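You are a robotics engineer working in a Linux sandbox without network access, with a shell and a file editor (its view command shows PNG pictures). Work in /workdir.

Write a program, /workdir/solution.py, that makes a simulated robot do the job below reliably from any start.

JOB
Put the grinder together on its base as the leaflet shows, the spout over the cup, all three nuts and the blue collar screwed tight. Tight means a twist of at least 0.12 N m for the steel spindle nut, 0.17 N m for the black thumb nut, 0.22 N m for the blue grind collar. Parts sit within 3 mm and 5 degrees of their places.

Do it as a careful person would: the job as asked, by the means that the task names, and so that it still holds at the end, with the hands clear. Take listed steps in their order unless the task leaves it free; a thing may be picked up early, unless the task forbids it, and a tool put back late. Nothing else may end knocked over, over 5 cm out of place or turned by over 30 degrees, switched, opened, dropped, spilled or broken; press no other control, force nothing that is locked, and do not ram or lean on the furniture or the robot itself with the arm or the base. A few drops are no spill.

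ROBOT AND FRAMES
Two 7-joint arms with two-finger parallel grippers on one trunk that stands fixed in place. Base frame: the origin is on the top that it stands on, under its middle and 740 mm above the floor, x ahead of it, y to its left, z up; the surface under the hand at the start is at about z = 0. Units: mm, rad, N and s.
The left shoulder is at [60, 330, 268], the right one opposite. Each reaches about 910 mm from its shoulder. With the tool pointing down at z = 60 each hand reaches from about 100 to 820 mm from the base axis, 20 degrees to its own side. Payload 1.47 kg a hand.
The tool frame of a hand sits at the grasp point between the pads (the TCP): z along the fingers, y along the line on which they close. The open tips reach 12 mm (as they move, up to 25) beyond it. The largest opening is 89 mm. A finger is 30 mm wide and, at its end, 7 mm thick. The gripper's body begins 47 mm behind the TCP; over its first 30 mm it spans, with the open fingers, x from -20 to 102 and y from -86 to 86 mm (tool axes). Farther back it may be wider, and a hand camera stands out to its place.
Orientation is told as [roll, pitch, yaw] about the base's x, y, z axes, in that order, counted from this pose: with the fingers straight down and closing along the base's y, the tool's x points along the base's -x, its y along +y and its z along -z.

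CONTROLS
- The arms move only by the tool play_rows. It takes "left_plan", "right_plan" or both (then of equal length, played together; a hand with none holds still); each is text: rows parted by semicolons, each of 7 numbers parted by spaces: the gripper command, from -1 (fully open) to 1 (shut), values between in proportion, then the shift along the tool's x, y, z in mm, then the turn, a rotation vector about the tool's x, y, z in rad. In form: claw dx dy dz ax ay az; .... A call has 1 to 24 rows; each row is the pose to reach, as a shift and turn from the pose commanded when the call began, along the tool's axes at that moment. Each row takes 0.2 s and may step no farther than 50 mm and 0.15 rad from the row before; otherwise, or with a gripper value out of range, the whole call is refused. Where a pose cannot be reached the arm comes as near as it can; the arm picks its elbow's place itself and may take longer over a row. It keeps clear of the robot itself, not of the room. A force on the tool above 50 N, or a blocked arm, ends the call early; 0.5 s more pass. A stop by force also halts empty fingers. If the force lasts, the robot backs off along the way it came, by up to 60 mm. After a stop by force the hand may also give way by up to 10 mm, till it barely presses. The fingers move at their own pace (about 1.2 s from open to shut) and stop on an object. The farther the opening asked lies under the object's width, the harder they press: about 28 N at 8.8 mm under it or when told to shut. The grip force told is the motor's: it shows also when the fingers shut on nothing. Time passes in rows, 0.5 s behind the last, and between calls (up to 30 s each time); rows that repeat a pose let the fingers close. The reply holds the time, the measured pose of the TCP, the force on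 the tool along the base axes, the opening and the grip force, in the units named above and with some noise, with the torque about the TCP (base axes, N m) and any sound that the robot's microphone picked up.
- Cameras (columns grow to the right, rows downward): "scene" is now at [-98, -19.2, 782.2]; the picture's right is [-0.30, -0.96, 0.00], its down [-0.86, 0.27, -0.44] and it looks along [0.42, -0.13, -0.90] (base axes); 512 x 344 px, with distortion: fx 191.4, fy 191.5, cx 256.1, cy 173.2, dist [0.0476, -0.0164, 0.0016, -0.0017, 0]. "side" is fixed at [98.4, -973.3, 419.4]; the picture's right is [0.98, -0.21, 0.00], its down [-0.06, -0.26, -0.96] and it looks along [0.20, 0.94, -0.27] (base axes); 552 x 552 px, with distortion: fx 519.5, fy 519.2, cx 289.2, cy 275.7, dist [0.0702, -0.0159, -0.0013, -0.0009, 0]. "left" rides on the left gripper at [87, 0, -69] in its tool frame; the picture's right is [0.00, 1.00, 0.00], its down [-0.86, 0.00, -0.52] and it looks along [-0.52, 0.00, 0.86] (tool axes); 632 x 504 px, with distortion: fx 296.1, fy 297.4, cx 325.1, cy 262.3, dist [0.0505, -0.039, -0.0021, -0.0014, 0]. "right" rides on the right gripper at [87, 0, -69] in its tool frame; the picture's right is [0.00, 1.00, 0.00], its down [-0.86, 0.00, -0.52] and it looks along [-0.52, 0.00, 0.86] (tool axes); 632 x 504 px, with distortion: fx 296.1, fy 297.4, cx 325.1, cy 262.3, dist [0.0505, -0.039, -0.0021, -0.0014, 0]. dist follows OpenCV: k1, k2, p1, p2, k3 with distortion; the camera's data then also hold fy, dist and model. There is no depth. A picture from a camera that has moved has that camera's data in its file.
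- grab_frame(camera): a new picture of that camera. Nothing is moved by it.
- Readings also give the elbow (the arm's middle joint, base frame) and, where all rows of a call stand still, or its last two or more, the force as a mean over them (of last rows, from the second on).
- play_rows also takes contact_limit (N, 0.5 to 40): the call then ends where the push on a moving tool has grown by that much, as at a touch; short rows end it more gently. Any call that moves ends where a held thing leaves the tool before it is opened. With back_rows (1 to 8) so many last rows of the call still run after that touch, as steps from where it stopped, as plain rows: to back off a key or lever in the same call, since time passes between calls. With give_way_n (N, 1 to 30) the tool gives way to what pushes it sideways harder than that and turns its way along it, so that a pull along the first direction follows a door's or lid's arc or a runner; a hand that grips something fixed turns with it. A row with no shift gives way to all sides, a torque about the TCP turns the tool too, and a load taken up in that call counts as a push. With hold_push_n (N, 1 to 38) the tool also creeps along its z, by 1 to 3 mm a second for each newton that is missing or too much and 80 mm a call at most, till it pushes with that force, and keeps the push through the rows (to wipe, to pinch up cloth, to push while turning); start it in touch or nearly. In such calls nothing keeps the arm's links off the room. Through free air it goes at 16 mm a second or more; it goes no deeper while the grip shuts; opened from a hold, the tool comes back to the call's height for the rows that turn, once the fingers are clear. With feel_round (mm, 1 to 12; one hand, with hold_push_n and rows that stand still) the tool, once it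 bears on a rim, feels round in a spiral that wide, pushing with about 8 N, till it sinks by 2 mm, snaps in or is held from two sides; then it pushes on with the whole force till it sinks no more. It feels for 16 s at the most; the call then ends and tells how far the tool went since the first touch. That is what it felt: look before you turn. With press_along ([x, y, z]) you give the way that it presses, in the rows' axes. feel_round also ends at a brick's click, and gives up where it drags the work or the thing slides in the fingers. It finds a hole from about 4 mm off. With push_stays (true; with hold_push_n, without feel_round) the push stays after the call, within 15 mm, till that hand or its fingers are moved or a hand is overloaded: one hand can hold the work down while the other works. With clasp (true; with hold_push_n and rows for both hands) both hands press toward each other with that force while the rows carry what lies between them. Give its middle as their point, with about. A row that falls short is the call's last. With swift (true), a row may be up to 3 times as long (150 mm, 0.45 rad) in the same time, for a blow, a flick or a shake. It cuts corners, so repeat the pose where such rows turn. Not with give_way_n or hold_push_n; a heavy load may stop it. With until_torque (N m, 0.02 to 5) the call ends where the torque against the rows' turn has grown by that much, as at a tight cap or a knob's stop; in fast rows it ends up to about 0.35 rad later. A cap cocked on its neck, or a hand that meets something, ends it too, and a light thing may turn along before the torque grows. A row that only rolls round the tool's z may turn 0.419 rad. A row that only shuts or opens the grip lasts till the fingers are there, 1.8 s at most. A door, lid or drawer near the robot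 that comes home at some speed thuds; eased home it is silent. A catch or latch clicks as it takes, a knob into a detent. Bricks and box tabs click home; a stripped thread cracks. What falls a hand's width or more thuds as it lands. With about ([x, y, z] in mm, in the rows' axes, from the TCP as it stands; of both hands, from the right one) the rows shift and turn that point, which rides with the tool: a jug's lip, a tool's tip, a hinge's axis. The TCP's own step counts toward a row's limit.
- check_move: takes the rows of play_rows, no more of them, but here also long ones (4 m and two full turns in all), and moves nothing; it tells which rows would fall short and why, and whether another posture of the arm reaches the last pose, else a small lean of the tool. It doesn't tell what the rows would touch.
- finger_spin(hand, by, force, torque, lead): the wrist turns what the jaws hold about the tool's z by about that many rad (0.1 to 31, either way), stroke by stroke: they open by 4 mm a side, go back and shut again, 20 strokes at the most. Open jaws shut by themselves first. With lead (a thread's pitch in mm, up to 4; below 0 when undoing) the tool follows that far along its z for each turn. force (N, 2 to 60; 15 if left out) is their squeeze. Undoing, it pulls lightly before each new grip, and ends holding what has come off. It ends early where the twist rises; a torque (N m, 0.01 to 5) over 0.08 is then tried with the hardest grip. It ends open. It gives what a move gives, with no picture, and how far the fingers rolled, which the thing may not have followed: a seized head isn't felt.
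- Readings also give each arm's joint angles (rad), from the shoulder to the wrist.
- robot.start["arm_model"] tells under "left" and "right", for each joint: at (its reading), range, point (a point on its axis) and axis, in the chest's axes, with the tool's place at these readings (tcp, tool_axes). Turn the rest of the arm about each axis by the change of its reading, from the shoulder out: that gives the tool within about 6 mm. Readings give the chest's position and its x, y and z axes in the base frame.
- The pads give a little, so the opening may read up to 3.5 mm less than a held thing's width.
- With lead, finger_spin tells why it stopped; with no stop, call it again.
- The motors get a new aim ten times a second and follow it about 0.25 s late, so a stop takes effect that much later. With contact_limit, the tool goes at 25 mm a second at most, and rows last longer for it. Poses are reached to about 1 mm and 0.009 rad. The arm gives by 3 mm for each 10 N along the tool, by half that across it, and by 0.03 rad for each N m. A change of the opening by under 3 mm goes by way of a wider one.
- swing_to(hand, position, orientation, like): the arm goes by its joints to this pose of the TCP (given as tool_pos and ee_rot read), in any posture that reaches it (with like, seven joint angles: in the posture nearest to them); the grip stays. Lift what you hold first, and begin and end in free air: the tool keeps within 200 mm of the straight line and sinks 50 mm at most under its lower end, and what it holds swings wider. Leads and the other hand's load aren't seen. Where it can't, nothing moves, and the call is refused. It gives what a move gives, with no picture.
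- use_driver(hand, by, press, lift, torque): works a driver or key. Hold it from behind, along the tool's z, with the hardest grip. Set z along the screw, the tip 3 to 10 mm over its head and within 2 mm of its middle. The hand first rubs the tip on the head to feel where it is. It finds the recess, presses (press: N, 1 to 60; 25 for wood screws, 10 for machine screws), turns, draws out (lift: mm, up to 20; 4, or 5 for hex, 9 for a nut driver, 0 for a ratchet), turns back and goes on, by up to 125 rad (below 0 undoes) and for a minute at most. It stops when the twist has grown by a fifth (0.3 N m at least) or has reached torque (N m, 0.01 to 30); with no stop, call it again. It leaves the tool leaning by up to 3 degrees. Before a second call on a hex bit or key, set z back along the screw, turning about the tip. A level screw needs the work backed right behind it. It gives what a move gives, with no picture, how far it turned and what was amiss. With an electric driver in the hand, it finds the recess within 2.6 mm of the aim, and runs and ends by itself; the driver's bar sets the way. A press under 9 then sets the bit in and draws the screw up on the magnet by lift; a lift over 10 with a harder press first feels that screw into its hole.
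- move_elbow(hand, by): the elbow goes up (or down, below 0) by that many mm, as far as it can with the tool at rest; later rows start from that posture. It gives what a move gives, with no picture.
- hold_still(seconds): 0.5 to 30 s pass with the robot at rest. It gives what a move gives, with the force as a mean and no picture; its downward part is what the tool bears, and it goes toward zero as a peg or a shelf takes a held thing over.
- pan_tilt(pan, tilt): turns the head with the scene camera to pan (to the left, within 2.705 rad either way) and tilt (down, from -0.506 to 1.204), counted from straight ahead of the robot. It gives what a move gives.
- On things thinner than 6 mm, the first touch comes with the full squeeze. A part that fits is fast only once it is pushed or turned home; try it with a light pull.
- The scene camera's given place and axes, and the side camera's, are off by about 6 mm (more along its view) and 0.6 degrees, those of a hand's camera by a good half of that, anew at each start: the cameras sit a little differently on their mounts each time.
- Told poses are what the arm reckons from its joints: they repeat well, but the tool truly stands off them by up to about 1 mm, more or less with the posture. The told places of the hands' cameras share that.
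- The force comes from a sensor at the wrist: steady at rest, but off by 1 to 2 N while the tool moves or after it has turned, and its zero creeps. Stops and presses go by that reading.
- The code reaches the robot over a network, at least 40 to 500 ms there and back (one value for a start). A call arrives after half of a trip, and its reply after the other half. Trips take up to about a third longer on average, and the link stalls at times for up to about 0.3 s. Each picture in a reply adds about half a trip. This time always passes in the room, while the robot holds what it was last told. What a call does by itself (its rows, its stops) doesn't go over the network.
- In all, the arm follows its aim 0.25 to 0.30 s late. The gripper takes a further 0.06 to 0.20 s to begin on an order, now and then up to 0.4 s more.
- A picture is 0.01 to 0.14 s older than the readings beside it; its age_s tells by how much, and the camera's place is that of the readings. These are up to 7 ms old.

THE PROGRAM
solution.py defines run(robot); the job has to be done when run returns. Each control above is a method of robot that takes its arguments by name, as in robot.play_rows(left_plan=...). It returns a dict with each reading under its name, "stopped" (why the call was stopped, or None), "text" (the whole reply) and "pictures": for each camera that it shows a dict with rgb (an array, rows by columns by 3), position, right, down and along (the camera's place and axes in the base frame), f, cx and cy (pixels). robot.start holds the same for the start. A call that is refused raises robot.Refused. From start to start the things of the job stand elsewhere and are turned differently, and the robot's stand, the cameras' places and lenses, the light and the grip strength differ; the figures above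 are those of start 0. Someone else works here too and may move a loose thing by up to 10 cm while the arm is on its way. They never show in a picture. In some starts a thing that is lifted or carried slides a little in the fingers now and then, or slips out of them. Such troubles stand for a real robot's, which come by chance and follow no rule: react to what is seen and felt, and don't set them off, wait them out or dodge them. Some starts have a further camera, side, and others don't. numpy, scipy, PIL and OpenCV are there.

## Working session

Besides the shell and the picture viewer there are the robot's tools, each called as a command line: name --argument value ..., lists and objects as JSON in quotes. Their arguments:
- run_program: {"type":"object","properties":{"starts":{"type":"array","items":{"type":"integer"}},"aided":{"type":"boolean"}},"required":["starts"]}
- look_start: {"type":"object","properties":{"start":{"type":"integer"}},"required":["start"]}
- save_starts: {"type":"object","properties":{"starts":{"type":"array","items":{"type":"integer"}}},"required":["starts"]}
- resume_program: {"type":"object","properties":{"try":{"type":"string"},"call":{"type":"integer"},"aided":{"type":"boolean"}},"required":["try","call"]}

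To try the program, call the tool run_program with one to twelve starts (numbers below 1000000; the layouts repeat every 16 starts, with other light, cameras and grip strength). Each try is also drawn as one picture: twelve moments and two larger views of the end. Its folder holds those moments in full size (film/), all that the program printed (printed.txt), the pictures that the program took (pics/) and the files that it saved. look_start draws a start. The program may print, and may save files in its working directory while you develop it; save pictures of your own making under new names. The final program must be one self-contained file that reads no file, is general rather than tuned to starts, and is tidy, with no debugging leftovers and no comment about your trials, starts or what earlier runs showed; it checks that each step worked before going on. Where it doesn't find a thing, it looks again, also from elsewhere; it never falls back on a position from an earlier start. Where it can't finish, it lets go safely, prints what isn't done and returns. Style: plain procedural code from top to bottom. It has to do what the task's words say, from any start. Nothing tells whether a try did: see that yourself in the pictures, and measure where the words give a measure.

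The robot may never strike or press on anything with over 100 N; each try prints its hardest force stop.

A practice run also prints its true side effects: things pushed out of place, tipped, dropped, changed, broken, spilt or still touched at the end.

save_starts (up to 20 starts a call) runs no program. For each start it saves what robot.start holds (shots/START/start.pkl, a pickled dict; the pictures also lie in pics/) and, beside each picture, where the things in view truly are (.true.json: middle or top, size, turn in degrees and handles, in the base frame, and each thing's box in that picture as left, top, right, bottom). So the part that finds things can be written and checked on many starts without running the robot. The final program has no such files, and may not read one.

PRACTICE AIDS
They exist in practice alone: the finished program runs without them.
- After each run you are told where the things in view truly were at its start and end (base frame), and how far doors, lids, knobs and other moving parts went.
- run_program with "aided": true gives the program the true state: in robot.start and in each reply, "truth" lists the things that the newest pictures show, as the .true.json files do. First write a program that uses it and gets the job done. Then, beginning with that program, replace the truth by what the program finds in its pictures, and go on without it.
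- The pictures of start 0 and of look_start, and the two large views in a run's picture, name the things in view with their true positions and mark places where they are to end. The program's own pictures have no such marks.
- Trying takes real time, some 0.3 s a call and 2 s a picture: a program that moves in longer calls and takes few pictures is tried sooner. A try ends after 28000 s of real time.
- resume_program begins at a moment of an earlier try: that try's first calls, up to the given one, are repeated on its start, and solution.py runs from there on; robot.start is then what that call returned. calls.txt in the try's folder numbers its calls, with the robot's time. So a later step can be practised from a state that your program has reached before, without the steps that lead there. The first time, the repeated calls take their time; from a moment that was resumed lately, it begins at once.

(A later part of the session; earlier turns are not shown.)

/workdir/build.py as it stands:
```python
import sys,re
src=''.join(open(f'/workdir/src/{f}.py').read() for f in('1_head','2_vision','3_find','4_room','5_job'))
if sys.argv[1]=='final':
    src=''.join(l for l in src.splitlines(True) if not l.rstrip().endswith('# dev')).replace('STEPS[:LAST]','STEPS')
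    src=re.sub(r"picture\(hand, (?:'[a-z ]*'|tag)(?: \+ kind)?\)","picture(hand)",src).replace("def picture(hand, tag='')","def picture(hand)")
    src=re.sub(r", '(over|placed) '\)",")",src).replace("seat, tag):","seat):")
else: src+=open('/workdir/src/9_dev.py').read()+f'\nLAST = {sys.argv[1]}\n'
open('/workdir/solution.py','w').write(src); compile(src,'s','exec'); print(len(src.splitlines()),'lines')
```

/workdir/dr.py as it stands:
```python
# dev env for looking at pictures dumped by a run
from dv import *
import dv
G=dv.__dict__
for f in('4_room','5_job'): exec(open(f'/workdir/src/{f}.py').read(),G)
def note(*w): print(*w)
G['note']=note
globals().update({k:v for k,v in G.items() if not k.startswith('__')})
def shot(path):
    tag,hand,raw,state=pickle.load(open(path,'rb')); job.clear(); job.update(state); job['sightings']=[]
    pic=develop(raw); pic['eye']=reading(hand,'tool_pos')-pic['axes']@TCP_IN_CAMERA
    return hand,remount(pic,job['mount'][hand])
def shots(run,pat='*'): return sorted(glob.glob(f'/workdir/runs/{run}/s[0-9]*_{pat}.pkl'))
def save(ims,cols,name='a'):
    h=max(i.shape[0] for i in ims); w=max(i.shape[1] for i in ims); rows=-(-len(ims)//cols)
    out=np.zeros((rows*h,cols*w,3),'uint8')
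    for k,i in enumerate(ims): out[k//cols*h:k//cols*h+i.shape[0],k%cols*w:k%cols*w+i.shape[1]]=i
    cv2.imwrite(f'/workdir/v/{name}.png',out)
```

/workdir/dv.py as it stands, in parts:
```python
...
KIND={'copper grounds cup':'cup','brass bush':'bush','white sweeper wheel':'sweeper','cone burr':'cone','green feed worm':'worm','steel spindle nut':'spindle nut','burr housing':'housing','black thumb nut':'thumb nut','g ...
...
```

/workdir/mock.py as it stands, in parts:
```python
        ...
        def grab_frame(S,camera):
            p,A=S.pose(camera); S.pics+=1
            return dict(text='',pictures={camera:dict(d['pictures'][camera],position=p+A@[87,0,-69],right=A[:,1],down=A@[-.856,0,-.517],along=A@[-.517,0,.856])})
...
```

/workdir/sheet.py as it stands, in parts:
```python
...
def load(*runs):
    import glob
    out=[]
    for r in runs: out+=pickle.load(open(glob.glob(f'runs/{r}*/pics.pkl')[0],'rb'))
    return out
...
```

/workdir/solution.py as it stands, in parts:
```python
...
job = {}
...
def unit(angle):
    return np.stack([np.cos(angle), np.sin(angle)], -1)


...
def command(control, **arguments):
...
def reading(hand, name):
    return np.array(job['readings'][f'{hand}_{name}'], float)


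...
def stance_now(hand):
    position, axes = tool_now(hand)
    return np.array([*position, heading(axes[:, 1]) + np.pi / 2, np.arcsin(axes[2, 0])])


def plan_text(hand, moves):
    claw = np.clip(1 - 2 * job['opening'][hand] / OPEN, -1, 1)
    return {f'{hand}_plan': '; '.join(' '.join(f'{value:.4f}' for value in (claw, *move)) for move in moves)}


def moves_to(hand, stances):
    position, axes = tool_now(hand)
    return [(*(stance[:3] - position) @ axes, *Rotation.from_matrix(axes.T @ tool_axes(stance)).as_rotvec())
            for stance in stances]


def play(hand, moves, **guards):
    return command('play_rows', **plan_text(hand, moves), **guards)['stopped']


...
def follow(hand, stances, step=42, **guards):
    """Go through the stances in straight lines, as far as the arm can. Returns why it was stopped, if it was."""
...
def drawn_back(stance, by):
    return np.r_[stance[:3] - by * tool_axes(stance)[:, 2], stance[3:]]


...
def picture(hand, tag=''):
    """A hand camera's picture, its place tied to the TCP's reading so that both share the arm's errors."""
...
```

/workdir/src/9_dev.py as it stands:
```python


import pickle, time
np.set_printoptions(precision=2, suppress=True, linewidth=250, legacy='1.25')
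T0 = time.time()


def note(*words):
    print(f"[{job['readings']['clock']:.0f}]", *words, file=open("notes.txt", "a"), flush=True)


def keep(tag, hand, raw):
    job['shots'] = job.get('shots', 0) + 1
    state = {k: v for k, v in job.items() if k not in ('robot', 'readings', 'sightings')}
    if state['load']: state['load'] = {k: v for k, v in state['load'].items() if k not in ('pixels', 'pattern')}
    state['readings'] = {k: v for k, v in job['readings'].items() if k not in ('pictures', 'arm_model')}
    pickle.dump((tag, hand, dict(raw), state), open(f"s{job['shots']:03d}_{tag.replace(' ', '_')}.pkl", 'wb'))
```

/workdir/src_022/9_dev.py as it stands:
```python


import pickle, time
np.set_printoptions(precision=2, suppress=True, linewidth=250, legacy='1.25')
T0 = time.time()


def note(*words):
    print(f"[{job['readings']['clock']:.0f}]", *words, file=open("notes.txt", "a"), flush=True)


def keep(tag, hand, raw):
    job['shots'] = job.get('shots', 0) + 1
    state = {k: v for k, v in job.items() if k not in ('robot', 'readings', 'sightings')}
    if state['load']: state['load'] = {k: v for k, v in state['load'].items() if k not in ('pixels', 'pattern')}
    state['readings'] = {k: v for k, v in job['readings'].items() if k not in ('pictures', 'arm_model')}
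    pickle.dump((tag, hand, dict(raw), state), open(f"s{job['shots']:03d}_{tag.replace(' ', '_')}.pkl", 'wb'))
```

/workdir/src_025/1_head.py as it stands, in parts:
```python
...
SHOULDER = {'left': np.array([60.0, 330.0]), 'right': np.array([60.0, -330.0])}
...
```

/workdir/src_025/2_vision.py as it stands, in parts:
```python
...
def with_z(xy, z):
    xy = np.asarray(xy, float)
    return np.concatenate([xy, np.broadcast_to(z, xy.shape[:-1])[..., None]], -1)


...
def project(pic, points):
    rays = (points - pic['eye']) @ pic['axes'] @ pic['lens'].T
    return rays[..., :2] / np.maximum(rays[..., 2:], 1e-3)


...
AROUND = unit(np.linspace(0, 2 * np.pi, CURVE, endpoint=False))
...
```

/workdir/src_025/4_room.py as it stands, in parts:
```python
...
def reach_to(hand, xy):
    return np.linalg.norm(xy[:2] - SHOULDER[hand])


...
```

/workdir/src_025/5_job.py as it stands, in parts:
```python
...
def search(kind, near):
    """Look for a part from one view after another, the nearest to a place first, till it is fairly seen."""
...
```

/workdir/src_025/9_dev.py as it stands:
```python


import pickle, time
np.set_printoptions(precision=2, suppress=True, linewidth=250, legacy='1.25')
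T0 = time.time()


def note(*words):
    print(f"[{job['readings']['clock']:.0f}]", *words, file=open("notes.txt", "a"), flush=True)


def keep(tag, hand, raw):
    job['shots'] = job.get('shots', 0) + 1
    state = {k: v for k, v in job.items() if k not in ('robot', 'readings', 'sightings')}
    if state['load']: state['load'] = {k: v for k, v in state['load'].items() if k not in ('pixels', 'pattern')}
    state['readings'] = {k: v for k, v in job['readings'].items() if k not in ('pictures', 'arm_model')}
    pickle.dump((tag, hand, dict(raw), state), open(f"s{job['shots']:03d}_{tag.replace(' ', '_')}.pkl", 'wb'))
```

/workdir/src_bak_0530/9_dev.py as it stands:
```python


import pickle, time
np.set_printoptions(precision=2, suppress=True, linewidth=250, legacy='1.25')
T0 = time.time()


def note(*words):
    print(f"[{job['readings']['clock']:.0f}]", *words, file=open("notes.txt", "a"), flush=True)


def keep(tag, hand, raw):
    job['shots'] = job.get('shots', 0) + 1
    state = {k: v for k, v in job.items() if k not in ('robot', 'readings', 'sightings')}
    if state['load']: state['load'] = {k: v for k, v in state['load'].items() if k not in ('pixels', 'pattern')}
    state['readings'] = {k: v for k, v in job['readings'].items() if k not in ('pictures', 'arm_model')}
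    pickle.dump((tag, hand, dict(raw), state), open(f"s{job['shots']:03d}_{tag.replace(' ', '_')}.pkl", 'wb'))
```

```bash
cd /workdir && python3 - <<'EOF'
from dr import *
ims=[]
P=shots('025_start52','*cone'); print([os.path.basename(p) for p in P[:10]])
for p in [P[3],P[4],P[5],P[6]]+shots('025_start49','*spindle_nut')[3:5]:
    hand,pic=shot(p); im=np.ascontiguousarray(pic['image'][...,::-1])
    for r,z in ((63,0),(46,15),(46,60)):
        for u in project(pic,with_z(SHOULDER['right']+r*AROUND,z)): 
            if abs(u).max()<2000: cv2.circle(im,tuple(np.int32(u)),1,(0,255,0),-1)
    ims.append(im)
save(ims,3)
EOF
grep -n -A30 -m1 "passed its limit" runs/025_start52/replies.txt | head -5; grep -n -B32 -m1 "passed its limit" runs/025_start52/replies.txt | grep -E "right|>>>|clock" | cut -c1-400; grep -h "it does with" runs/025_start52/replies.txt runs/025_start49/replies.txt | cut -c1-400 | head -8
```

```text
['s040_close_cone.pkl', 's041_low_cone.pkl', 's042_close_cone.pkl', 's044_close_cone.pkl', 's045_low_cone.pkl', 's046_shut_cone.pkl', 's049_close_cone.pkl', 's050_close_cone.pkl', 's051_close_cone.pkl', 's053_close_cone.pkl']
2190:stopped in row 3 (right hand): the force on the tool passed its limit at 50 N (the readings are from after the stop); the commanded pose is now the measured one
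2191-
2192->>> play_rows {'right_plan': '0.0315 0.0000 0.0000 0.0000 0.0000 0.0000 0.0000; 0.0315 0.0000 0.0000 0.0000 0.0000 0.0000 0.0000'}
2193-clock: 245.4
2194-left_tool_pos: [319.2, 303.5, 329.8]
2161->>> grab_frame {'camera': 'right'}
2164->>> check_move {'right_plan': '1.0000 0.0000 0.0160 -25.0000 0.0006 -0.0000 0.0012; 1.0000 39.5748 -6.8770 -101.6534 0.0006 -0.0000 0.0012; 1.0000 30.4698 4.2326 -119.1181 0.0743 0.0009 -0.0371; 1.0000 21.7519 18.1161 -135.8005 0.1480 0.0017 -0.0753; 1.0000 13.5749 34.6983 -151.4446 0.2218 0.0026 -0.1135; 1.0000 6.0718 53.8751 -165.7910 0.2956 0.0035 -0.1516; 1.0000 -0.6292 75.5149 -178.5885 
2167->>> play_rows {'right_plan': '1.0000 0.0000 0.0160 -25.0000 0.0006 -0.0000 0.0012; 1.0000 13.1916 -2.2817 -50.5511 0.0006 -0.0000 0.0012; 1.0000 26.3832 -4.5794 -76.1023 0.0006 -0.0000 0.0012; 1.0000 39.5748 -6.8770 -101.6534 0.0006 -0.0000 0.0012; 1.0000 30.5848 5.2921 -118.8939 0.0817 0.0010 -0.0409; 1.0000 22.0592 20.4129 -135.2006 0.1628 0.0019 -0.0830; 1.0000 14.1742 38.3880 -150.2788 0.
2168-clock: 243.6
2177-right_tool_pos: [145.7, -285.5, 27.9]
2178-right_ee_rot: [0.002, 1.068, 0.573]
2179-right_force: [2.0, 0.3, -1.5]
2180-right_torque: [0.04, -0.04, 0.01]
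2181-right_finger_gap: 0.0
2182-right_gripper_force: 18.5
2183-right_joint angles: [-1.166, -1.026, 1.953, 2.597, 0.688, 1.602, 2.361]
2184-right_elbow: [2.1, -71.0, 402.9]
2185-right joints allow a turn about the tool's z of: [0.175, -0.175]
2190:stopped in row 3 (right hand): the force on the tool passed its limit at 50 N (the readings are from after the stop); the commanded pose is now the measured one
right hand would fall short: row 16 (row 16: the arm would meet the robot's body; short by 14.0 mm and 0.0 rad; no clear posture reaches the last pose from here; it does with the tool turned by [-0.227, -0.07, 0.471] rad about the base axes)
right hand would fall short: row 17 (row 17: the arm would meet the robot's body; short by 5.0 mm and 0.0 rad; no clear posture reaches the last pose from here; it does with the tool turned by [-0.297, 0.436, 0.0] rad about the base axes)
right hand would fall short: row 14 (row 14: the arm would meet the robot's body; short by 3.0 mm and 4.52 rad; no clear posture reaches the last pose from here; it does with the tool turned by [0.192, 0.07, 0.157] rad about the base axes)
right hand would fall short: row 8, 14, 15, 16, 17, 18 (row 8: joint 2, 4 at its end (1 is at the shoulder); short by 19.0 mm and 0.244 rad; no clear posture reaches the last pose from here; it does with the tool turned by [-0.175, 0.279, -0.419] rad about the base axes)
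right hand would fall short: row 11, 12 (row 11: joint 1, 7 at its end (1 is at the shoulder); short by 30.0 mm and 0.0 rad; no clear posture reaches the last pose from here; it does with the tool turned by [-0.052, -0.332, 0.401] rad about the base axes)
right hand would fall short: row 12 (row 12: the arm would meet the robot's body; short by 11.0 mm and 0.0 rad; no clear posture reaches the last pose from here; it does with the tool turned by [-0.035, -0.105, 0.227] rad about the base axes)
right hand would fall short: row 11 (row 11: the arm would meet the robot's body; short by 8.0 mm and 0.0 rad; no clear posture reaches the last pose from here; it does with the tool turned by [0.0, -0.209, 0.14] rad about the base axes)
right hand would fall short: row 6, 7, 8, 9, 10, 14, 15, 16, 17, 18 (row 6: joint 2, 4 at its end (1 is at the shoulder); short by 5.0 mm and 0.052 rad; no clear posture reaches the last pose from here; it does with the tool turned by [0.227, 0.332, -0.332] rad about the base axes)
```

View /workdir/v/a.png

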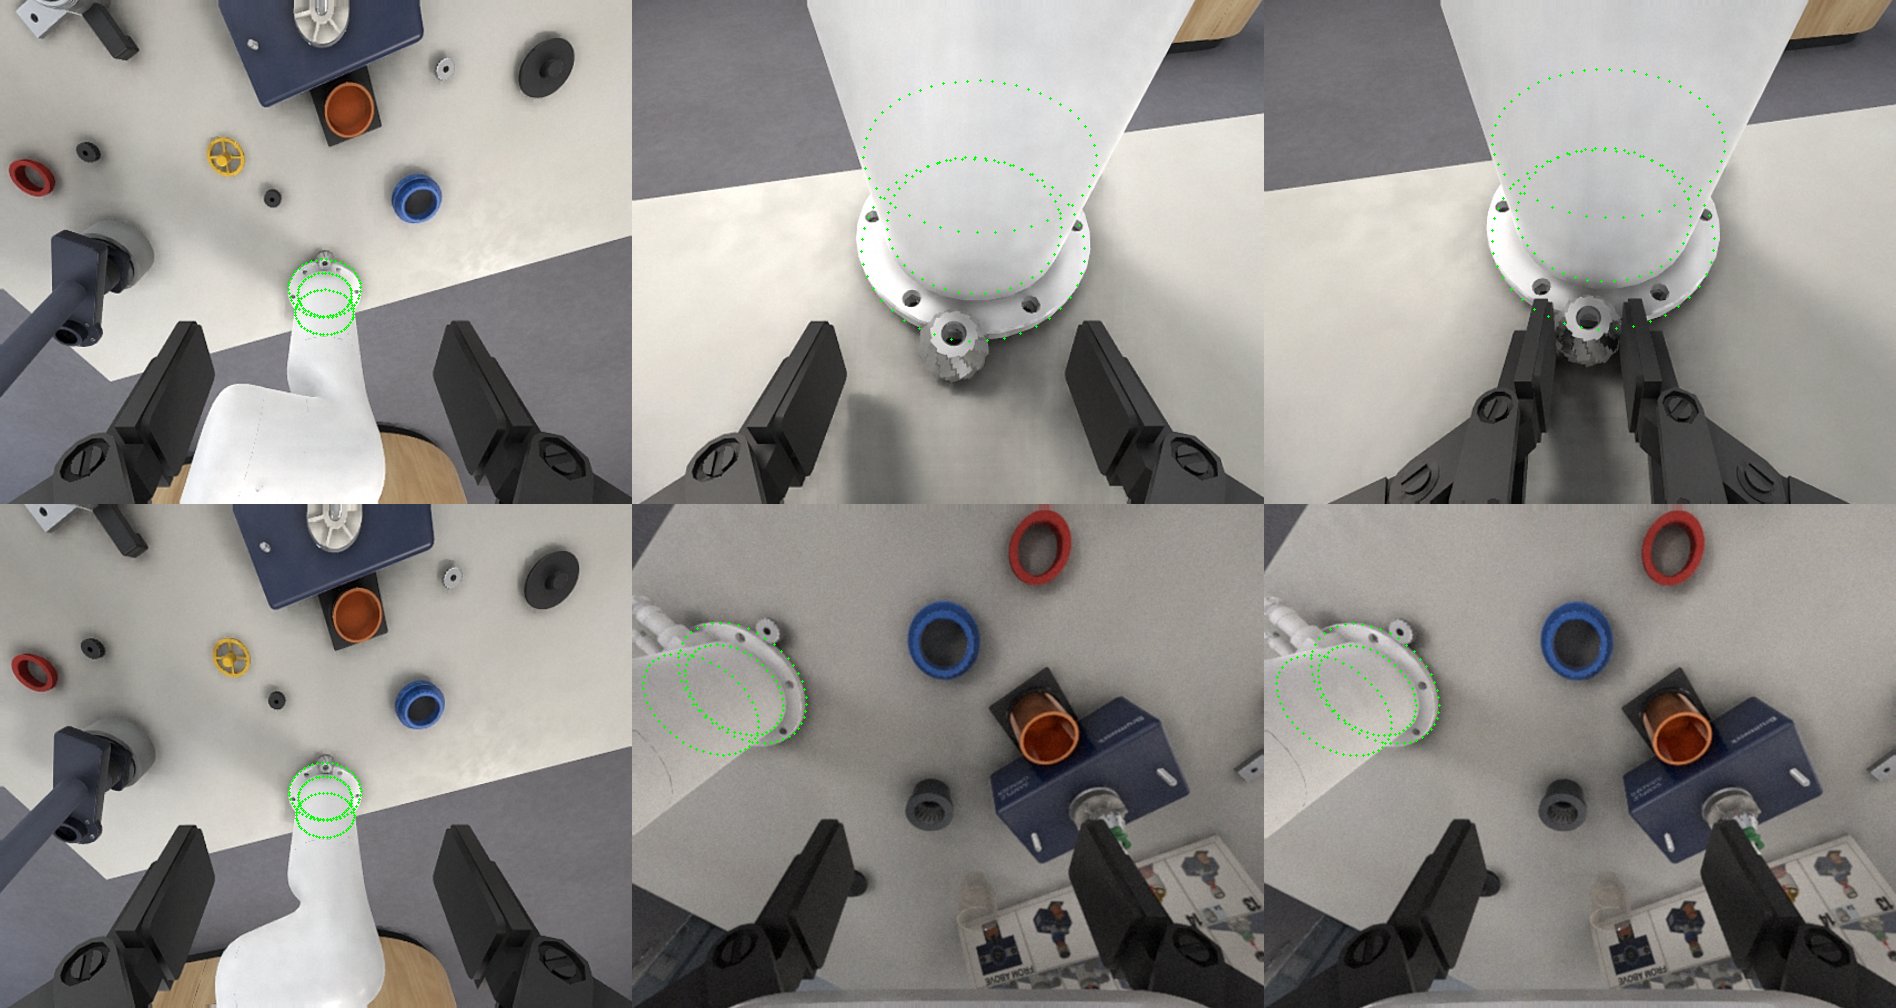

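```bash
cd /workdir && cat > t_moved.py <<'EOF'
from dr import *
import re,json
NAME={v:k for k,v in KIND.items()}
def layout(s):
    T={}
    for f in glob.glob(f'shots/{s%16}/pics/*.true.json'):
        d=json.load(open(f)); d=d if isinstance(d,list) else d.get('things',d.get('truth'))
        for t in d: T[(t['name'],round(t['centre'][0]/20),round(t['centre'][1]/20))]=t
    return list(T.values())
n=0
for run in sorted(glob.glob('runs/01[5-9]_*')+glob.glob('runs/02[0125]_*')):
    if not os.path.exists(run+'/notes.txt'): continue
    txt=open(run+'/notes.txt').read()
    if 'STEP' not in txt or 'DROP' in txt: continue
    s=int(run.split('start')[1].split('_')[0]); T=layout(s); near=None; lost=set(); seen=set(); ev=[]
    for l in txt.split('\n'):
        m=re.search(r'close \[\s*(\S+)\s+(\S+)\s*\]',l)
        if m: near=np.array([float(m[1]),float(m[2])])
        m=re.search(r'LOST (.*) between',l)
        if m: lost.add(m[1]); ev.append('LOST '+m[1])
        m=re.search(r'set down',l)
        if m: lost.add(kind)
        m=re.search(r'grip (.*) (left|right) r (\d+)',l)
        if m:
            kind=m[1]; C=[np.array(t['centre'][:2]) for t in T if t['name']==NAME[kind]]
            if kind in lost or not C: continue
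            c=min(C,key=lambda c:np.linalg.norm(c-near)); d=np.linalg.norm(c-near)
            if d>28 and kind not in seen: seen.add(kind); ev.append(f'{kind} moved {d:.0f} r {reach_to(m[2],c):.0f}->{m[3]}')
    n+=1; print(run[5:],txt.count('STEP'),ev)
EOF
python3 t_moved.py
```

```text
Traceback (most recent call last):
  File "/workdir/t_moved.py", line 27, in <module>
    c=min(C,key=lambda c:np.linalg.norm(c-near)); d=np.linalg.norm(c-near)
  File "/workdir/t_moved.py", line 27, in <lambda>
    c=min(C,key=lambda c:np.linalg.norm(c-near)); d=np.linalg.norm(c-near)
                                        ~^~~~~
TypeError: unsupported operand type(s) for -: 'float' and 'NoneType'
```

```bash
cd /workdir && sed -i 's/if kind in lost or not C: continue/if kind in lost or not C or near is None: continue/' t_moved.py && python3 t_moved.py
```

```text
022_start32 15 []
022_start33 3 ['LOST sweeper']
022_start34 15 []
022_start36 15 []
022_start37 15 []
022_start38 15 []
022_start39 15 []
022_start41 15 ['LOST cup']
022_start43 15 []
022_start44 10 ['LOST ring']
022_start45 15 []
022_start62 15 ['LOST spindle nut', 'LOST spindle nut', 'LOST hopper', 'LOST guard']
025_start48 15 []
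025_start49 6 ['LOST sweeper']
025_start50 15 ['hopper moved 77 r 262->299']
025_start51 15 ['housing moved 56 r 410->414']
025_start52 4 ['cone moved 71 r 135->67', 'LOST cone']
025_start53 15 ['ring moved 80 r 298->235']
025_start55 15 ['LOST cup', 'LOST cup']
025_start57 15 ['seal moved 77 r 230->294']
025_start59 15 ['cup moved 80 r 389->382']
025_start60 15 []
025_start61 15 ['sweeper moved 52 r 459->496']
025_start63 15 []
```

```bash
cd /workdir && awk '$0 ~ / 2(2|3|4)[0-9]\.[0-9]/' runs/025_start52/calls.txt | cut -c1-150 | head -40; sed -n 2060,2162p runs/025_start52/replies.txt | grep -E "right_(tool|ee|force|torque|finger|joint|elbow|mean)|>>>|clock|stopped" | cut -c1-200
```

```text
127 220.8 s play_rows
128 221.0 s grab_frame
129 223.7 s play_rows
130 223.8 s grab_frame
131 224.7 s check_move
132 224.8 s check_move
133 224.9 s check_move
134 230.9 s play_rows
135 232.4 s play_rows
136 236.6 s play_rows
137 238.4 s play_rows
138 239.2 s play_rows
139 239.3 s grab_frame
140 241.7 s play_rows
141 241.8 s grab_frame
142 242.5 s check_move
143 243.6 s play_rows
144 245.4 s play_rows
145 248.7 s play_rows
>>> play_rows {'right_plan': '-1.0000 -3.7927 0.6848 9.7701 0.0010 -0.0001 0.0021; -1.0000 -7.5854 1.3697 19.5402 0.0009 -0.0003 0.0021; -1.0000 -11.3781 2.0545 29.3103 0.0008 -0.0004 0.0021; -1.0000 
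clock: 236.6
right_tool_pos: [151.4, -282.0, 38.3]
right_ee_rot: [0.005, 1.101, 0.581]
right_force: [-0.3, -0.2, 0.1]
right_torque: [0.02, -0.03, 0.0]
right_finger_gap: 88.8
right_joint angles: [-1.175, -1.058, 1.936, 2.557, 0.658, 1.66, 2.342]
right_elbow: [2.9, -67.1, 395.1]
>>> play_rows {'right_plan': '-1.0000 -0.0714 -0.0081 5.7206 0.0006 -0.0002 0.0023; -1.0000 -0.1428 -0.0162 11.4411 0.0001 -0.0004 0.0025; -1.0000 -0.2142 -0.0242 17.1617 -0.0004 -0.0006 0.0027; -1.00
clock: 238.4
right_tool_pos: [134.4, -293.3, 26.8]
right_ee_rot: [0.005, 1.101, 0.581]
right_force: [0.0, 0.0, -0.2]
right_torque: [-0.02, 0.03, 0.0]
right_finger_gap: 88.8
right_joint angles: [-1.164, -1.028, 1.981, 2.618, 0.689, 1.599, 2.354]
right_elbow: [1.0, -71.0, 401.8]
>>> play_rows {'right_plan': '-1.0000 0.6562 0.1918 5.1964 -0.0013 -0.0010 0.0032; -1.0000 0.6562 0.1918 5.1964 -0.0013 -0.0010 0.0032', 'contact_limit': 4}
clock: 239.2
right_tool_pos: [134.5, -293.2, 26.9]
right_ee_rot: [0.005, 1.1, 0.581]
right_force: [-0.1, 0.1, 0.1]
right_torque: [0.0, -0.01, 0.02]
right_finger_gap: 88.8
right_joint angles: [-1.164, -1.028, 1.981, 2.618, 0.689, 1.599, 2.354]
right_elbow: [1.0, -71.0, 401.8]
>>> grab_frame {'camera': 'right'}
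>>> play_rows {'right_plan': '1.0000 0.0000 0.0000 0.0000 0.0000 0.0000 0.0000; 1.0000 0.0000 0.0000 0.0000 0.0000 0.0000 0.0000'}
clock: 241.7
right_tool_pos: [137.9, -289.6, 25.1]
right_ee_rot: [0.003, 1.091, 0.578]
right_force: [6.7, 5.1, -1.1]
right_mean force: [4.53, 3.68, -2.59]
right_torque: [-0.03, -0.01, 0.07]
right_finger_gap: 29.2
right_joint angles: [-1.169, -1.03, 1.981, 2.606, 0.695, 1.599, 2.36]
right_elbow: [2.0, -70.0, 401.0]
>>> grab_frame {'camera': 'right'}
```

```bash
cd /workdir && cat > x_foot.py <<'EOF'

def run(robot):
    tag, hand, raw, state = pickle.load(open('/workdir/runs/025_start52/s046_shut_cone.pkl', 'rb'))
    job.update(state); job.update(robot=robot, readings=robot.start, sightings=[], shots=0)
    start = stance_now(hand)
    def tell(w): print(w, (stance_now(hand) - start).round(2), reading(hand, 'force'), reading(hand, 'torque'), reading(hand, 'finger_gap'), reading(hand, 'joint angles'))
    tell('start')
    out = np.r_[unit(start[3] + np.pi), 0, 0, 0]
    for name, way in (('up', np.array([0, 0, 1, 0, 0])), ('out', out), ('back', drawn_back(start, 1) - start)):
        for k in (2, 4, 6, 8):
            s = follow(hand, [start + k * way], step=2, contact_limit=15); tell(f'{name} {k} {bool(s)}')
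        picture(hand, name)
        follow(hand, [start], step=2, contact_limit=15); tell('home')
    for k in range(4, 44, 4):
        s = follow(hand, [drawn_back(start, k)], step=2, contact_limit=15); tell(f'back {k} {bool(s)}')
        if abs(reading(hand, 'force')).max() > 30: break
    picture(hand, 'end')
    r = robot.grab_frame(camera='scene'); cv2.imwrite('scene_end.png', r['pictures']['scene']['rgb'][..., ::-1])
EOF
python3 build.py 15 && cat x_foot.py >> solution.py
```

```text
1682 lines
```

resume_program --try "025_start52" --call 141

```text
start 52: the program ran to its end; ended at 272 s after 30 calls; force stops 0; side effects: grinder cone is still touched; picture: runs/026_start52/film.png
truly, at the start (base frame, mm): copper grounds cup middle [112.0, -20.0, 29.0], turned -94.0 degrees; brass bush middle [127.0, -200.0, 4.0], turned -108.0 degrees; white sweeper wheel middle [366.0, -487.0, 5.0], turned 32.0 degrees; cone burr middle [192.0, -304.0, 9.0], turned 60.0 degrees; green feed worm middle [652.0, -193.0, 6.0], turned -132.0 degrees; burr housing middle [305.0, 51.0, 28.0], turned -38.0 degrees; grey ring burr middle [410.0, -43.0, 19.0], turned -91.0 degrees; red throat seal middle [74.0, 116.0, 8.0], turned 155.0 degrees; clear bean hopper middle [498.0, -115.0, 34.0], turned 43.0 degrees; yellow finger guard middle [209.0, -115.0, 13.0], turned -65.0 degrees; black hopper lid middle [461.0, -428.0, 13.0], turned 177.0 degrees; steel spindle nut middle [412.0, -322.0, 7.0], turned 21.0 degrees; black thumb nut middle [142.0, 49.0, 8.0], turned 53.0 degrees; black thumb nut middle [183.0, -192.0, 8.0], turned 106.0 degrees; blue grind collar middle [268.0, -379.0, 16.0], turned 165.0 degrees; leaflet middle [635.0, 21.0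, 133.0], turned -44.0 degrees
truly, at the end (base frame, mm): copper grounds cup middle [330.0, -235.0, 38.0], turned 84.0 degrees; brass bush middle [389.0, -177.0, 88.0], turned -104.0 degrees; white sweeper wheel middle [389.0, -176.0, 97.0], turned 69.0 degrees; cone burr middle [125.0, -298.0, 9.0], turned 63.0 degrees; green feed worm middle [652.0, -193.0, 6.0], turned -132.0 degrees; burr housing middle [305.0, 51.0, 28.0], turned -38.0 degrees; grey ring burr middle [410.0, -43.0, 19.0], turned -91.0 degrees; red throat seal middle [74.0, 116.0, 8.0], turned 155.0 degrees; clear bean hopper middle [498.0, -115.0, 34.0], turned 43.0 degrees; yellow finger guard middle [209.0, -115.0, 13.0], turned -65.0 degrees; black hopper lid middle [461.0, -428.0, 13.0], turned 177.0 degrees; steel spindle nut middle [412.0, -322.0, 7.0], turned 21.0 degrees; black thumb nut middle [142.0, 49.0, 8.0], turned 53.0 degrees; black thumb nut middle [183.0, -192.0, 8.0], turned 106.0 degrees; blue grind collar middle [268.0, -379.0, 16.0], turned 165.0 degrees; grinder base middle [364.0, -201.0, 72.0], turned -45.0 degrees
.07] 29.5 [-1.17 -1.03  1.98  2.6   0.69  1.6   2.36]
out 2 False [-0.3  0.1  1.  -0.   0. ] [-3.5  1.9  1.3] [ 0.05 -0.03  0.06] 29.5 [-1.17 -1.03  1.98  2.61  0.69  1.6   2.36]
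out 4 False [ 1.2   0.    0.2  -0.01  0.  ] [-6.6  0.1  0.9] [ 0.03  0.05 -0.06] 28.3 [-1.18 -1.03  1.98  2.6   0.69  1.6   2.35]
out 6 False [ 8.7   4.6   0.3   0.   -0.01] [-1.  -0.6  3.7] [ 0.07  0.04 -0.02] 28.1 [-1.18 -1.04  1.98  2.58  0.69  1.61  2.36]
out 8 False [ 8.3  5.2  0.   0.  -0. ] [1.4 0.3 2.8] [-0.02  0.07  0.04] 28.1 [-1.18 -1.04  1.98  2.58  0.69  1.61  2.36]
home [ 8.2  5.2  0.   0.  -0. ] [ 1.3 -0.1  3.2] [ 0.04  0.02 -0.02] 28.1 [-1.18 -1.04  1.98  2.58  0.69  1.61  2.36]
back 2 False [ 8.2  5.2  0.   0.  -0. ] [ 1.3 -0.1  3. ] [ 0.02  0.05 -0.02] 28.1 [-1.18 -1.04  1.98  2.58  0.69  1.61  2.36]
back 4 False [ 8.1  5.2  0.   0.  -0. ] [1.2 0.1 3. ] [0.01 0.06 0.  ] 28.1 [-1.18 -1.04  1.98  2.58  0.69  1.61  2.36]
back 6 False [ 8.1  5.2  0.   0.  -0. ] [1.  0.  3.2] [ 0.03  0.05 -0.01] 28.1 [-1.18 -1.04  1.98  2.58  0.69  1.61  2.36]
back 8 False [ 8.   5.1  0.   0.  -0. ] [0.9 0.1 3. ] [0.01 0.06 0.01] 28.1 [-1.18 -1.04  1.98  2.58  0.69  1.61  2.36]
home [ 8.   5.1  0.   0.  -0. ] [1.  0.1 3. ] [0.01 0.06 0.  ] 28.1 [-1.18 -1.04  1.98  2.58  0.69  1.61  2.36]
back 4 False [ 8.   5.1  0.   0.  -0. ] [0.7 0.2 3.1] [0.01 0.04 0.03] 28.1 [-1.18 -1.04  1.98  2.58  0.69  1.61  2.36]
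back 8 False [ 8.   5.1  0.   0.  -0. ] [0.8 0.2 3.1] [0.03 0.05 0.  ] 28.1 [-1.18 -1.04  1.98  2.58  0.69  1.61  2.36]
back 12 False [ 7.9  5.1  0.   0.  -0. ] [0.8 0.1 3. ] [0.02 0.05 0.  ] 28.1 [-1.18 -1.04  1.98  2.58  0.69  1.61  2.36]
back 16 False [ 7.9  5.1  0.   0.  -0. ] [0.7 0.1 3. ] [ 0.03  0.06 -0.01] 28.1 [-1.18 -1.04  1.98  2.58  0.69  1.61  2.36]
back 20 False [ 7.9  5.1  0.   0.  -0. ] [0.7 0.2 3.1] [ 0.03  0.05 -0.01] 28.1 [-1.18 -1.04  1.98  2.58  0.69  1.61  2.36]
back 24 False [ 7.9  5.1  0.   0.  -0. ] [0.6 0.2 2.9] [ 0.02  0.06 -0.01] 28.1 [-1.18 -1.04  1.98  2.58  0.69  1.61  2.36]
back 28 False [ 7.9  5.1  0.   0.  -0. ] [0.4 0.2 3. ] [0.02 0.05 0.01] 28.1 [-1.18 -1.04  1.98  2.58  0.69  1.61  2.36]
back 32 False [ 7.8  5.1  0.   0.  -0. ] [0.6 0.  2.8] [ 0.02  0.08 -0.01] 28.1 [-1.18 -1.04  1.98  2.58  0.69  1.61  2.36]
back 36 False [ 7.8  5.1  0.   0.  -0. ] [0.5 0.2 3.1] [0.03 0.04 0.01] 28.1 [-1.18 -1.04  1.98  2.58  0.69  1.61  2.36]
back 40 False [ 7.8  5.1  0.   0.  -0. ] [0.3 0.1 3. ] [0.03 0.05 0.01] 28.1 [-1.18 -1.04  1.98  2.58  0.69  1.61  2.36]
```

```bash
cd /workdir && head -8 runs/026_start52/printed.txt | cut -c1-200; grep -v -E "^(left_|chest|head)" runs/026_start52/replies.txt | tail -42 | cut -c1-330
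```

```text
start [0. 0. 0. 0. 0.] [ 6.7  5.  -0.9] [-0.01 -0.02  0.07] 29.2 [-1.17 -1.03  1.98  2.61  0.69  1.6   2.36]
up 2 False [-0.2 -0.1  0.5  0.  -0. ] [ 7.3  3.9 -7.9] [ 0.09 -0.01 -0.04] 28.8 [-1.16 -1.03  1.98  2.61  0.69  1.6   2.36]
up 4 True [-0.3  -0.2   1.7  -0.   -0.01] [ 0.4  0.6 -2.7] [-0.01 -0.12 -0.06] 29.2 [-1.15 -1.03  1.97  2.62  0.69  1.59  2.36]
up 6 True [-0.1   0.3   1.2   0.   -0.01] [ 2.1  1.8 -5.8] [ 0.08  0.01 -0.04] 29.2 [-1.16 -1.03  1.97  2.61  0.7   1.6   2.36]
up 8 False [-0.3   0.3   1.2   0.   -0.01] [ 1.7  2.4 -5.7] [ 0.07 -0.02  0.04] 28.8 [-1.16 -1.03  1.97  2.61  0.7   1.6   2.36]
home [-0.4   0.3   1.    0.    0.01] [ 0.8  3.8 -3.3] [ 0.04 -0.02  0.07] 29.5 [-1.17 -1.03  1.98  2.6   0.69  1.6   2.36]
out 2 False [-0.3  0.1  1.  -0.   0. ] [-3.5  1.9  1.3] [ 0.05 -0.03  0.06] 29.5 [-1.17 -1.03  1.98  2.61  0.69  1.6   2.36]
out 4 False [ 1.2   0.    0.2  -0.01  0.  ] [-6.6  0.1  0.9] [ 0.03  0.05 -0.06] 28.3 [-1.18 -1.03  1.98  2.6   0.69  1.6   2.35]

>>> play_rows {'right_plan': '1.0000 0.3248 -0.0001 -1.8215 -0.0007 0.0004 -0.0012; 1.0000 0.6496 -0.0001 -3.6431 -0.0007 0.0008 -0.0012; 1.0000 0.9744 -0.0002 -5.4646 -0.0007 0.0012 -0.0012; 1.0000 1.2991 -0.0003 -7.2861 -0.0008 0.0015 -0.0012; 1.0000 1.6239 -0.0003 -9.1077 -0.0008 0.0019 -0.0012; 1.0000 1.9487 -0.0004 -10.9292
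clock: 269.6
right_tool_pos: [145.7, -284.5, 25.0]
right_ee_rot: [-0.003, 1.086, 0.574]
right_force: [0.6, 0.0, 2.8]
right_torque: [0.02, 0.08, -0.01]
right_finger_gap: 28.1
right_gripper_force: 23.1
right_joint angles: [-1.182, -1.038, 1.977, 2.58, 0.688, 1.607, 2.363]
right_elbow: [5.0, -68.0, 398.9]
right hand out of reach, approached as far as the arm can: row 2 (row 2: the arm would meet the robot's body; short by 4.0 mm and 0.0 rad)
right joints allow a turn about the tool's z of: [0.0, 0.0]

>>> play_rows {'right_plan': '1.0000 0.2775 -0.0040 -1.8503 -0.0007 0.0003 -0.0012; 1.0000 0.5551 -0.0079 -3.7005 -0.0007 0.0007 -0.0012; 1.0000 0.8326 -0.0119 -5.5508 -0.0007 0.0010 -0.0012; 1.0000 1.1101 -0.0159 -7.4011 -0.0008 0.0013 -0.0012; 1.0000 1.3877 -0.0198 -9.2514 -0.0008 0.0017 -0.0012; 1.0000 1.6652 -0.0238 -11.1016
clock: 270.7
right_tool_pos: [145.7, -284.5, 25.0]
right_ee_rot: [-0.003, 1.086, 0.574]
right_force: [0.5, 0.2, 3.1]
right_torque: [0.03, 0.04, 0.01]
right_finger_gap: 28.1
right_gripper_force: 23.1
right_joint angles: [-1.182, -1.038, 1.977, 2.58, 0.688, 1.607, 2.363]
right_elbow: [5.0, -68.0, 398.9]
right hand out of reach, approached as far as the arm can: row 2 (row 2: the arm would meet the robot's body; short by 4.0 mm and 0.0 rad)
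right joints allow a turn about the tool's z of: [0.0, 0.0]

>>> play_rows {'right_plan': '1.0000 0.2437 -0.0037 -1.8679 -0.0007 0.0003 -0.0012; 1.0000 0.4874 -0.0075 -3.7358 -0.0007 0.0006 -0.0012; 1.0000 0.7311 -0.0112 -5.6036 -0.0007 0.0009 -0.0012; 1.0000 0.9748 -0.0150 -7.4715 -0.0007 0.0012 -0.0012; 1.0000 1.2185 -0.0187 -9.3394 -0.0008 0.0015 -0.0012; 1.0000 1.4623 -0.0224 -11.2073
clock: 271.8
right_tool_pos: [145.7, -284.5, 25.0]
right_ee_rot: [-0.003, 1.086, 0.574]
right_force: [0.3, 0.1, 3.0]
right_torque: [0.03, 0.05, 0.01]
right_finger_gap: 28.1
right_gripper_force: 22.7
right_joint angles: [-1.182, -1.038, 1.977, 2.58, 0.688, 1.607, 2.363]
right_elbow: [5.0, -68.0, 398.9]
right hand out of reach, approached as far as the arm can: row 2 (row 2: the arm would meet the robot's body; short by 4.0 mm and 0.0 rad)
right joints allow a turn about the tool's z of: [0.0, 0.0]

>>> grab_frame {'camera': 'right'}
taken
```

```bash
cd /workdir && cat > x_foot.py <<'EOF'

def run(robot):
    tag, hand, raw, state = pickle.load(open('/workdir/runs/025_start52/s046_shut_cone.pkl', 'rb'))
    job.update(state); job.update(robot=robot, readings=robot.start, sightings=[], shots=0)
    start = stance_now(hand)
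    def tell(w): print(w, (stance_now(hand) - start).round(2), reading(hand, 'force'), reading(hand, 'finger_gap'), reading(hand, 'joint angles'), [l[:150] for l in job['readings']['text'].split('\n') if 'reach' in l or 'allow' in l])
    out = np.r_[unit(start[3] + np.pi), 0, 0, 0]; up = np.array([0, 0, 1, 0, 0])
    for name, goals in (('out10', [start + 10 * out]), ('out20', [start + 20 * out]), ('out30', [start + 30 * out]), ('out40', [start + 40 * out + 4 * up]), ('back25', [drawn_back(start, 25)]), ('back40', [drawn_back(start, 40)])):
        print(name, command('check_move', **plan_text(hand, moves_to(hand, goals)))['text'][:200])
    s = play(hand, moves_to(hand, 2 * [start + 40 * out + 3 * up])); tell(f'out 40 {s}')
    picture(hand, 'out')
    s = play(hand, moves_to(hand, 2 * [start + 60 * out + 20 * up])); tell(f'out 60 {s}')
    picture(hand, 'end')
EOF
python3 build.py 15 && cat x_foot.py >> solution.py; awk '$0 ~ / 4(6|7|8)[0-9]\.[0-9]/' runs/025_start49/calls.txt | head -20
```

```text
1682 lines
258 461.6 s play_rows
259 461.7 s grab_frame
260 465.0 s play_rows
261 465.2 s grab_frame
262 467.0 s play_rows
263 467.1 s grab_frame
264 471.6 s play_rows
265 471.7 s grab_frame
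266 472.6 s check_move
267 472.8 s check_move
268 472.9 s check_move
269 473.1 s check_move
270 473.2 s check_move
271 473.4 s check_move
272 473.5 s check_move
273 476.4 s play_rows
274 476.5 s grab_frame
275 480.8 s play_rows
276 481.0 s grab_frame
277 481.8 s check_move
```

resume_program --try "025_start52" --call 141

```text
start 52: the program ran to its end; ended at 245 s after 10 calls; force stops 0; side effects: none; picture: runs/027_start52/film.png
truly, at the start (base frame, mm): copper grounds cup middle [112.0, -20.0, 29.0], turned -94.0 degrees; brass bush middle [127.0, -200.0, 4.0], turned -108.0 degrees; white sweeper wheel middle [366.0, -487.0, 5.0], turned 32.0 degrees; cone burr middle [192.0, -304.0, 9.0], turned 60.0 degrees; green feed worm middle [652.0, -193.0, 6.0], turned -132.0 degrees; burr housing middle [305.0, 51.0, 28.0], turned -38.0 degrees; grey ring burr middle [410.0, -43.0, 19.0], turned -91.0 degrees; red throat seal middle [74.0, 116.0, 8.0], turned 155.0 degrees; clear bean hopper middle [498.0, -115.0, 34.0], turned 43.0 degrees; yellow finger guard middle [209.0, -115.0, 13.0], turned -65.0 degrees; black hopper lid middle [461.0, -428.0, 13.0], turned 177.0 degrees; steel spindle nut middle [412.0, -322.0, 7.0], turned 21.0 degrees; black thumb nut middle [142.0, 49.0, 8.0], turned 53.0 degrees; black thumb nut middle [183.0, -192.0, 8.0], turned 106.0 degrees; blue grind collar middle [268.0, -379.0, 16.0], turned 165.0 degrees; leaflet middle [635.0, 21.0, 133.0], turned -44.0 degrees
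truly, at the end (base frame, mm): copper grounds cup middle [330.0, -235.0, 38.0], turned 84.0 degrees; white sweeper wheel middle [389.0, -176.0, 97.0], turned 69.0 degrees; cone burr middle [119.0, -301.0, 9.0], turned 61.0 degrees; green feed worm middle [652.0, -193.0, 6.0], turned -132.0 degrees; burr housing middle [305.0, 51.0, 28.0], turned -38.0 degrees; grey ring burr middle [410.0, -43.0, 19.0], turned -91.0 degrees; red throat seal middle [74.0, 116.0, 8.0], turned 155.0 degrees; clear bean hopper middle [498.0, -115.0, 34.0], turned 43.0 degrees; yellow finger guard middle [209.0, -115.0, 13.0], turned -65.0 degrees; black hopper lid middle [461.0, -428.0, 13.0], turned 177.0 degrees; steel spindle nut middle [412.0, -322.0, 7.0], turned 21.0 degrees; black thumb nut middle [142.0, 49.0, 8.0], turned 53.0 degrees; black thumb nut middle [183.0, -192.0, 8.0], turned 106.0 degrees; blue grind collar middle [268.0, -379.0, 16.0], turned 165.0 degrees; grinder base middle [364.0, -201.0, 72.0], turned -45.0 degrees
out10 every row is in reach
out20 every row is in reach
out30 every row is in reach
out40 every row is in reach
back25 every row is in reach
back40 every row is in reach
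out 40 stopped in row 2 (right hand): the held thing left the tool; the commanded pose is now the measured one [28.2 17.2  4.7  0.   0. ] [-0.3 -0.1 -0.1] 0.0 [-1.24 -1.05  1.97  2.5   0.65  1.64  2.37] ["right joints allow a turn about the tool's z of: [0.175, -6.109]"]
out 60 None [50.6 33.1 20.2 -0.  -0. ] [-0.3  0.1 -0.2] 0.0 [-1.27 -1.05  1.93  2.42  0.61  1.7   2.39] ["right joints allow a turn about the tool's z of: [0.349, -6.109]"]
```

```bash
cd /workdir; ls; wc -l src/*; cat build.py; cat ed.py
```

```text
ba.py
build.py
devlib.py
dr.py
dv.py
e1.py
e2.py
e23.py
e24.py
e25.py
e26.py
e27.py
e3.py
e4.py
e5.py
e6.py
e7.py
e8.py
ed.py
ef.py
ex23.pkl
exp.py
fitbase.py
mk_ex.py
mock.py
mont.py
mount0r.npy
mounts.pkl
pics
prof.py
rp.py
runs
rz.py
seg.py
sheet.py
shots
sight.pkl
sol_022.py
sol_025.py
solution.py
src
src_022
src_025
src_bak_0330
src_bak_0430
src_bak_0530
start0
t1.py
t_above.py
t_base.py
t_cal.py
t_cal2.py
t_cal3.py
t_dir.py
t_fall.py
t_find.py
t_find2.py
t_inv.py
t_inv4.py
t_lay.py
t_lost.py
t_lost2.py
t_lost3.py
t_lost4.py
t_ly.py
t_moved.py
t_nut.py
t_out.py
t_slide.py
t_slide2.py
t_tint.py
tru.py
v
vp.py
x_drop.py
x_drop2.py
x_flip.py
x_foot.py
  121 src/1_head.py
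  303 src/2_vision.py
  168 src/3_find.py
  362 src/4_room.py
  709 src/5_job.py
   17 src/9_dev.py
 1680 total
import sys,re
src=''.join(open(f'/workdir/src/{f}.py').read() for f in('1_head','2_vision','3_find','4_room','5_job'))
if sys.argv[1]=='final':
    src=''.join(l for l in src.splitlines(True) if not l.rstrip().endswith('# dev')).replace('STEPS[:LAST]','STEPS')
    src=re.sub(r"picture\(hand, (?:'[a-z ]*'|tag)(?: \+ kind)?\)","picture(hand)",src).replace("def picture(hand, tag='')","def picture(hand)")
    src=re.sub(r", '(over|placed) '\)",")",src).replace("seat, tag):","seat):")
else: src+=open('/workdir/src/9_dev.py').read()+f'\nLAST = {sys.argv[1]}\n'
open('/workdir/solution.py','w').write(src); compile(src,'s','exec'); print(len(src.splitlines()),'lines')
import re
def sub(path, old, new):
    path='/workdir/src/'+path+'.py'
    s=open(path).read(); assert s.count(old)==1,(path,old[:60],s.count(old)); open(path,'w').write(s.replace(old,new))
def subfn(path,name,new):
    path='/workdir/src/'+path+'.py'
    s=open(path).read(); m=re.search(rf'^def {name}\(.*?(?=^\n\n(?:def |# ---)|\Z)',s,re.S|re.M); assert m,name
    open(path,'w').write(s[:m.start()]+new.strip('\n')+'\n'+s[m.end():])
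```

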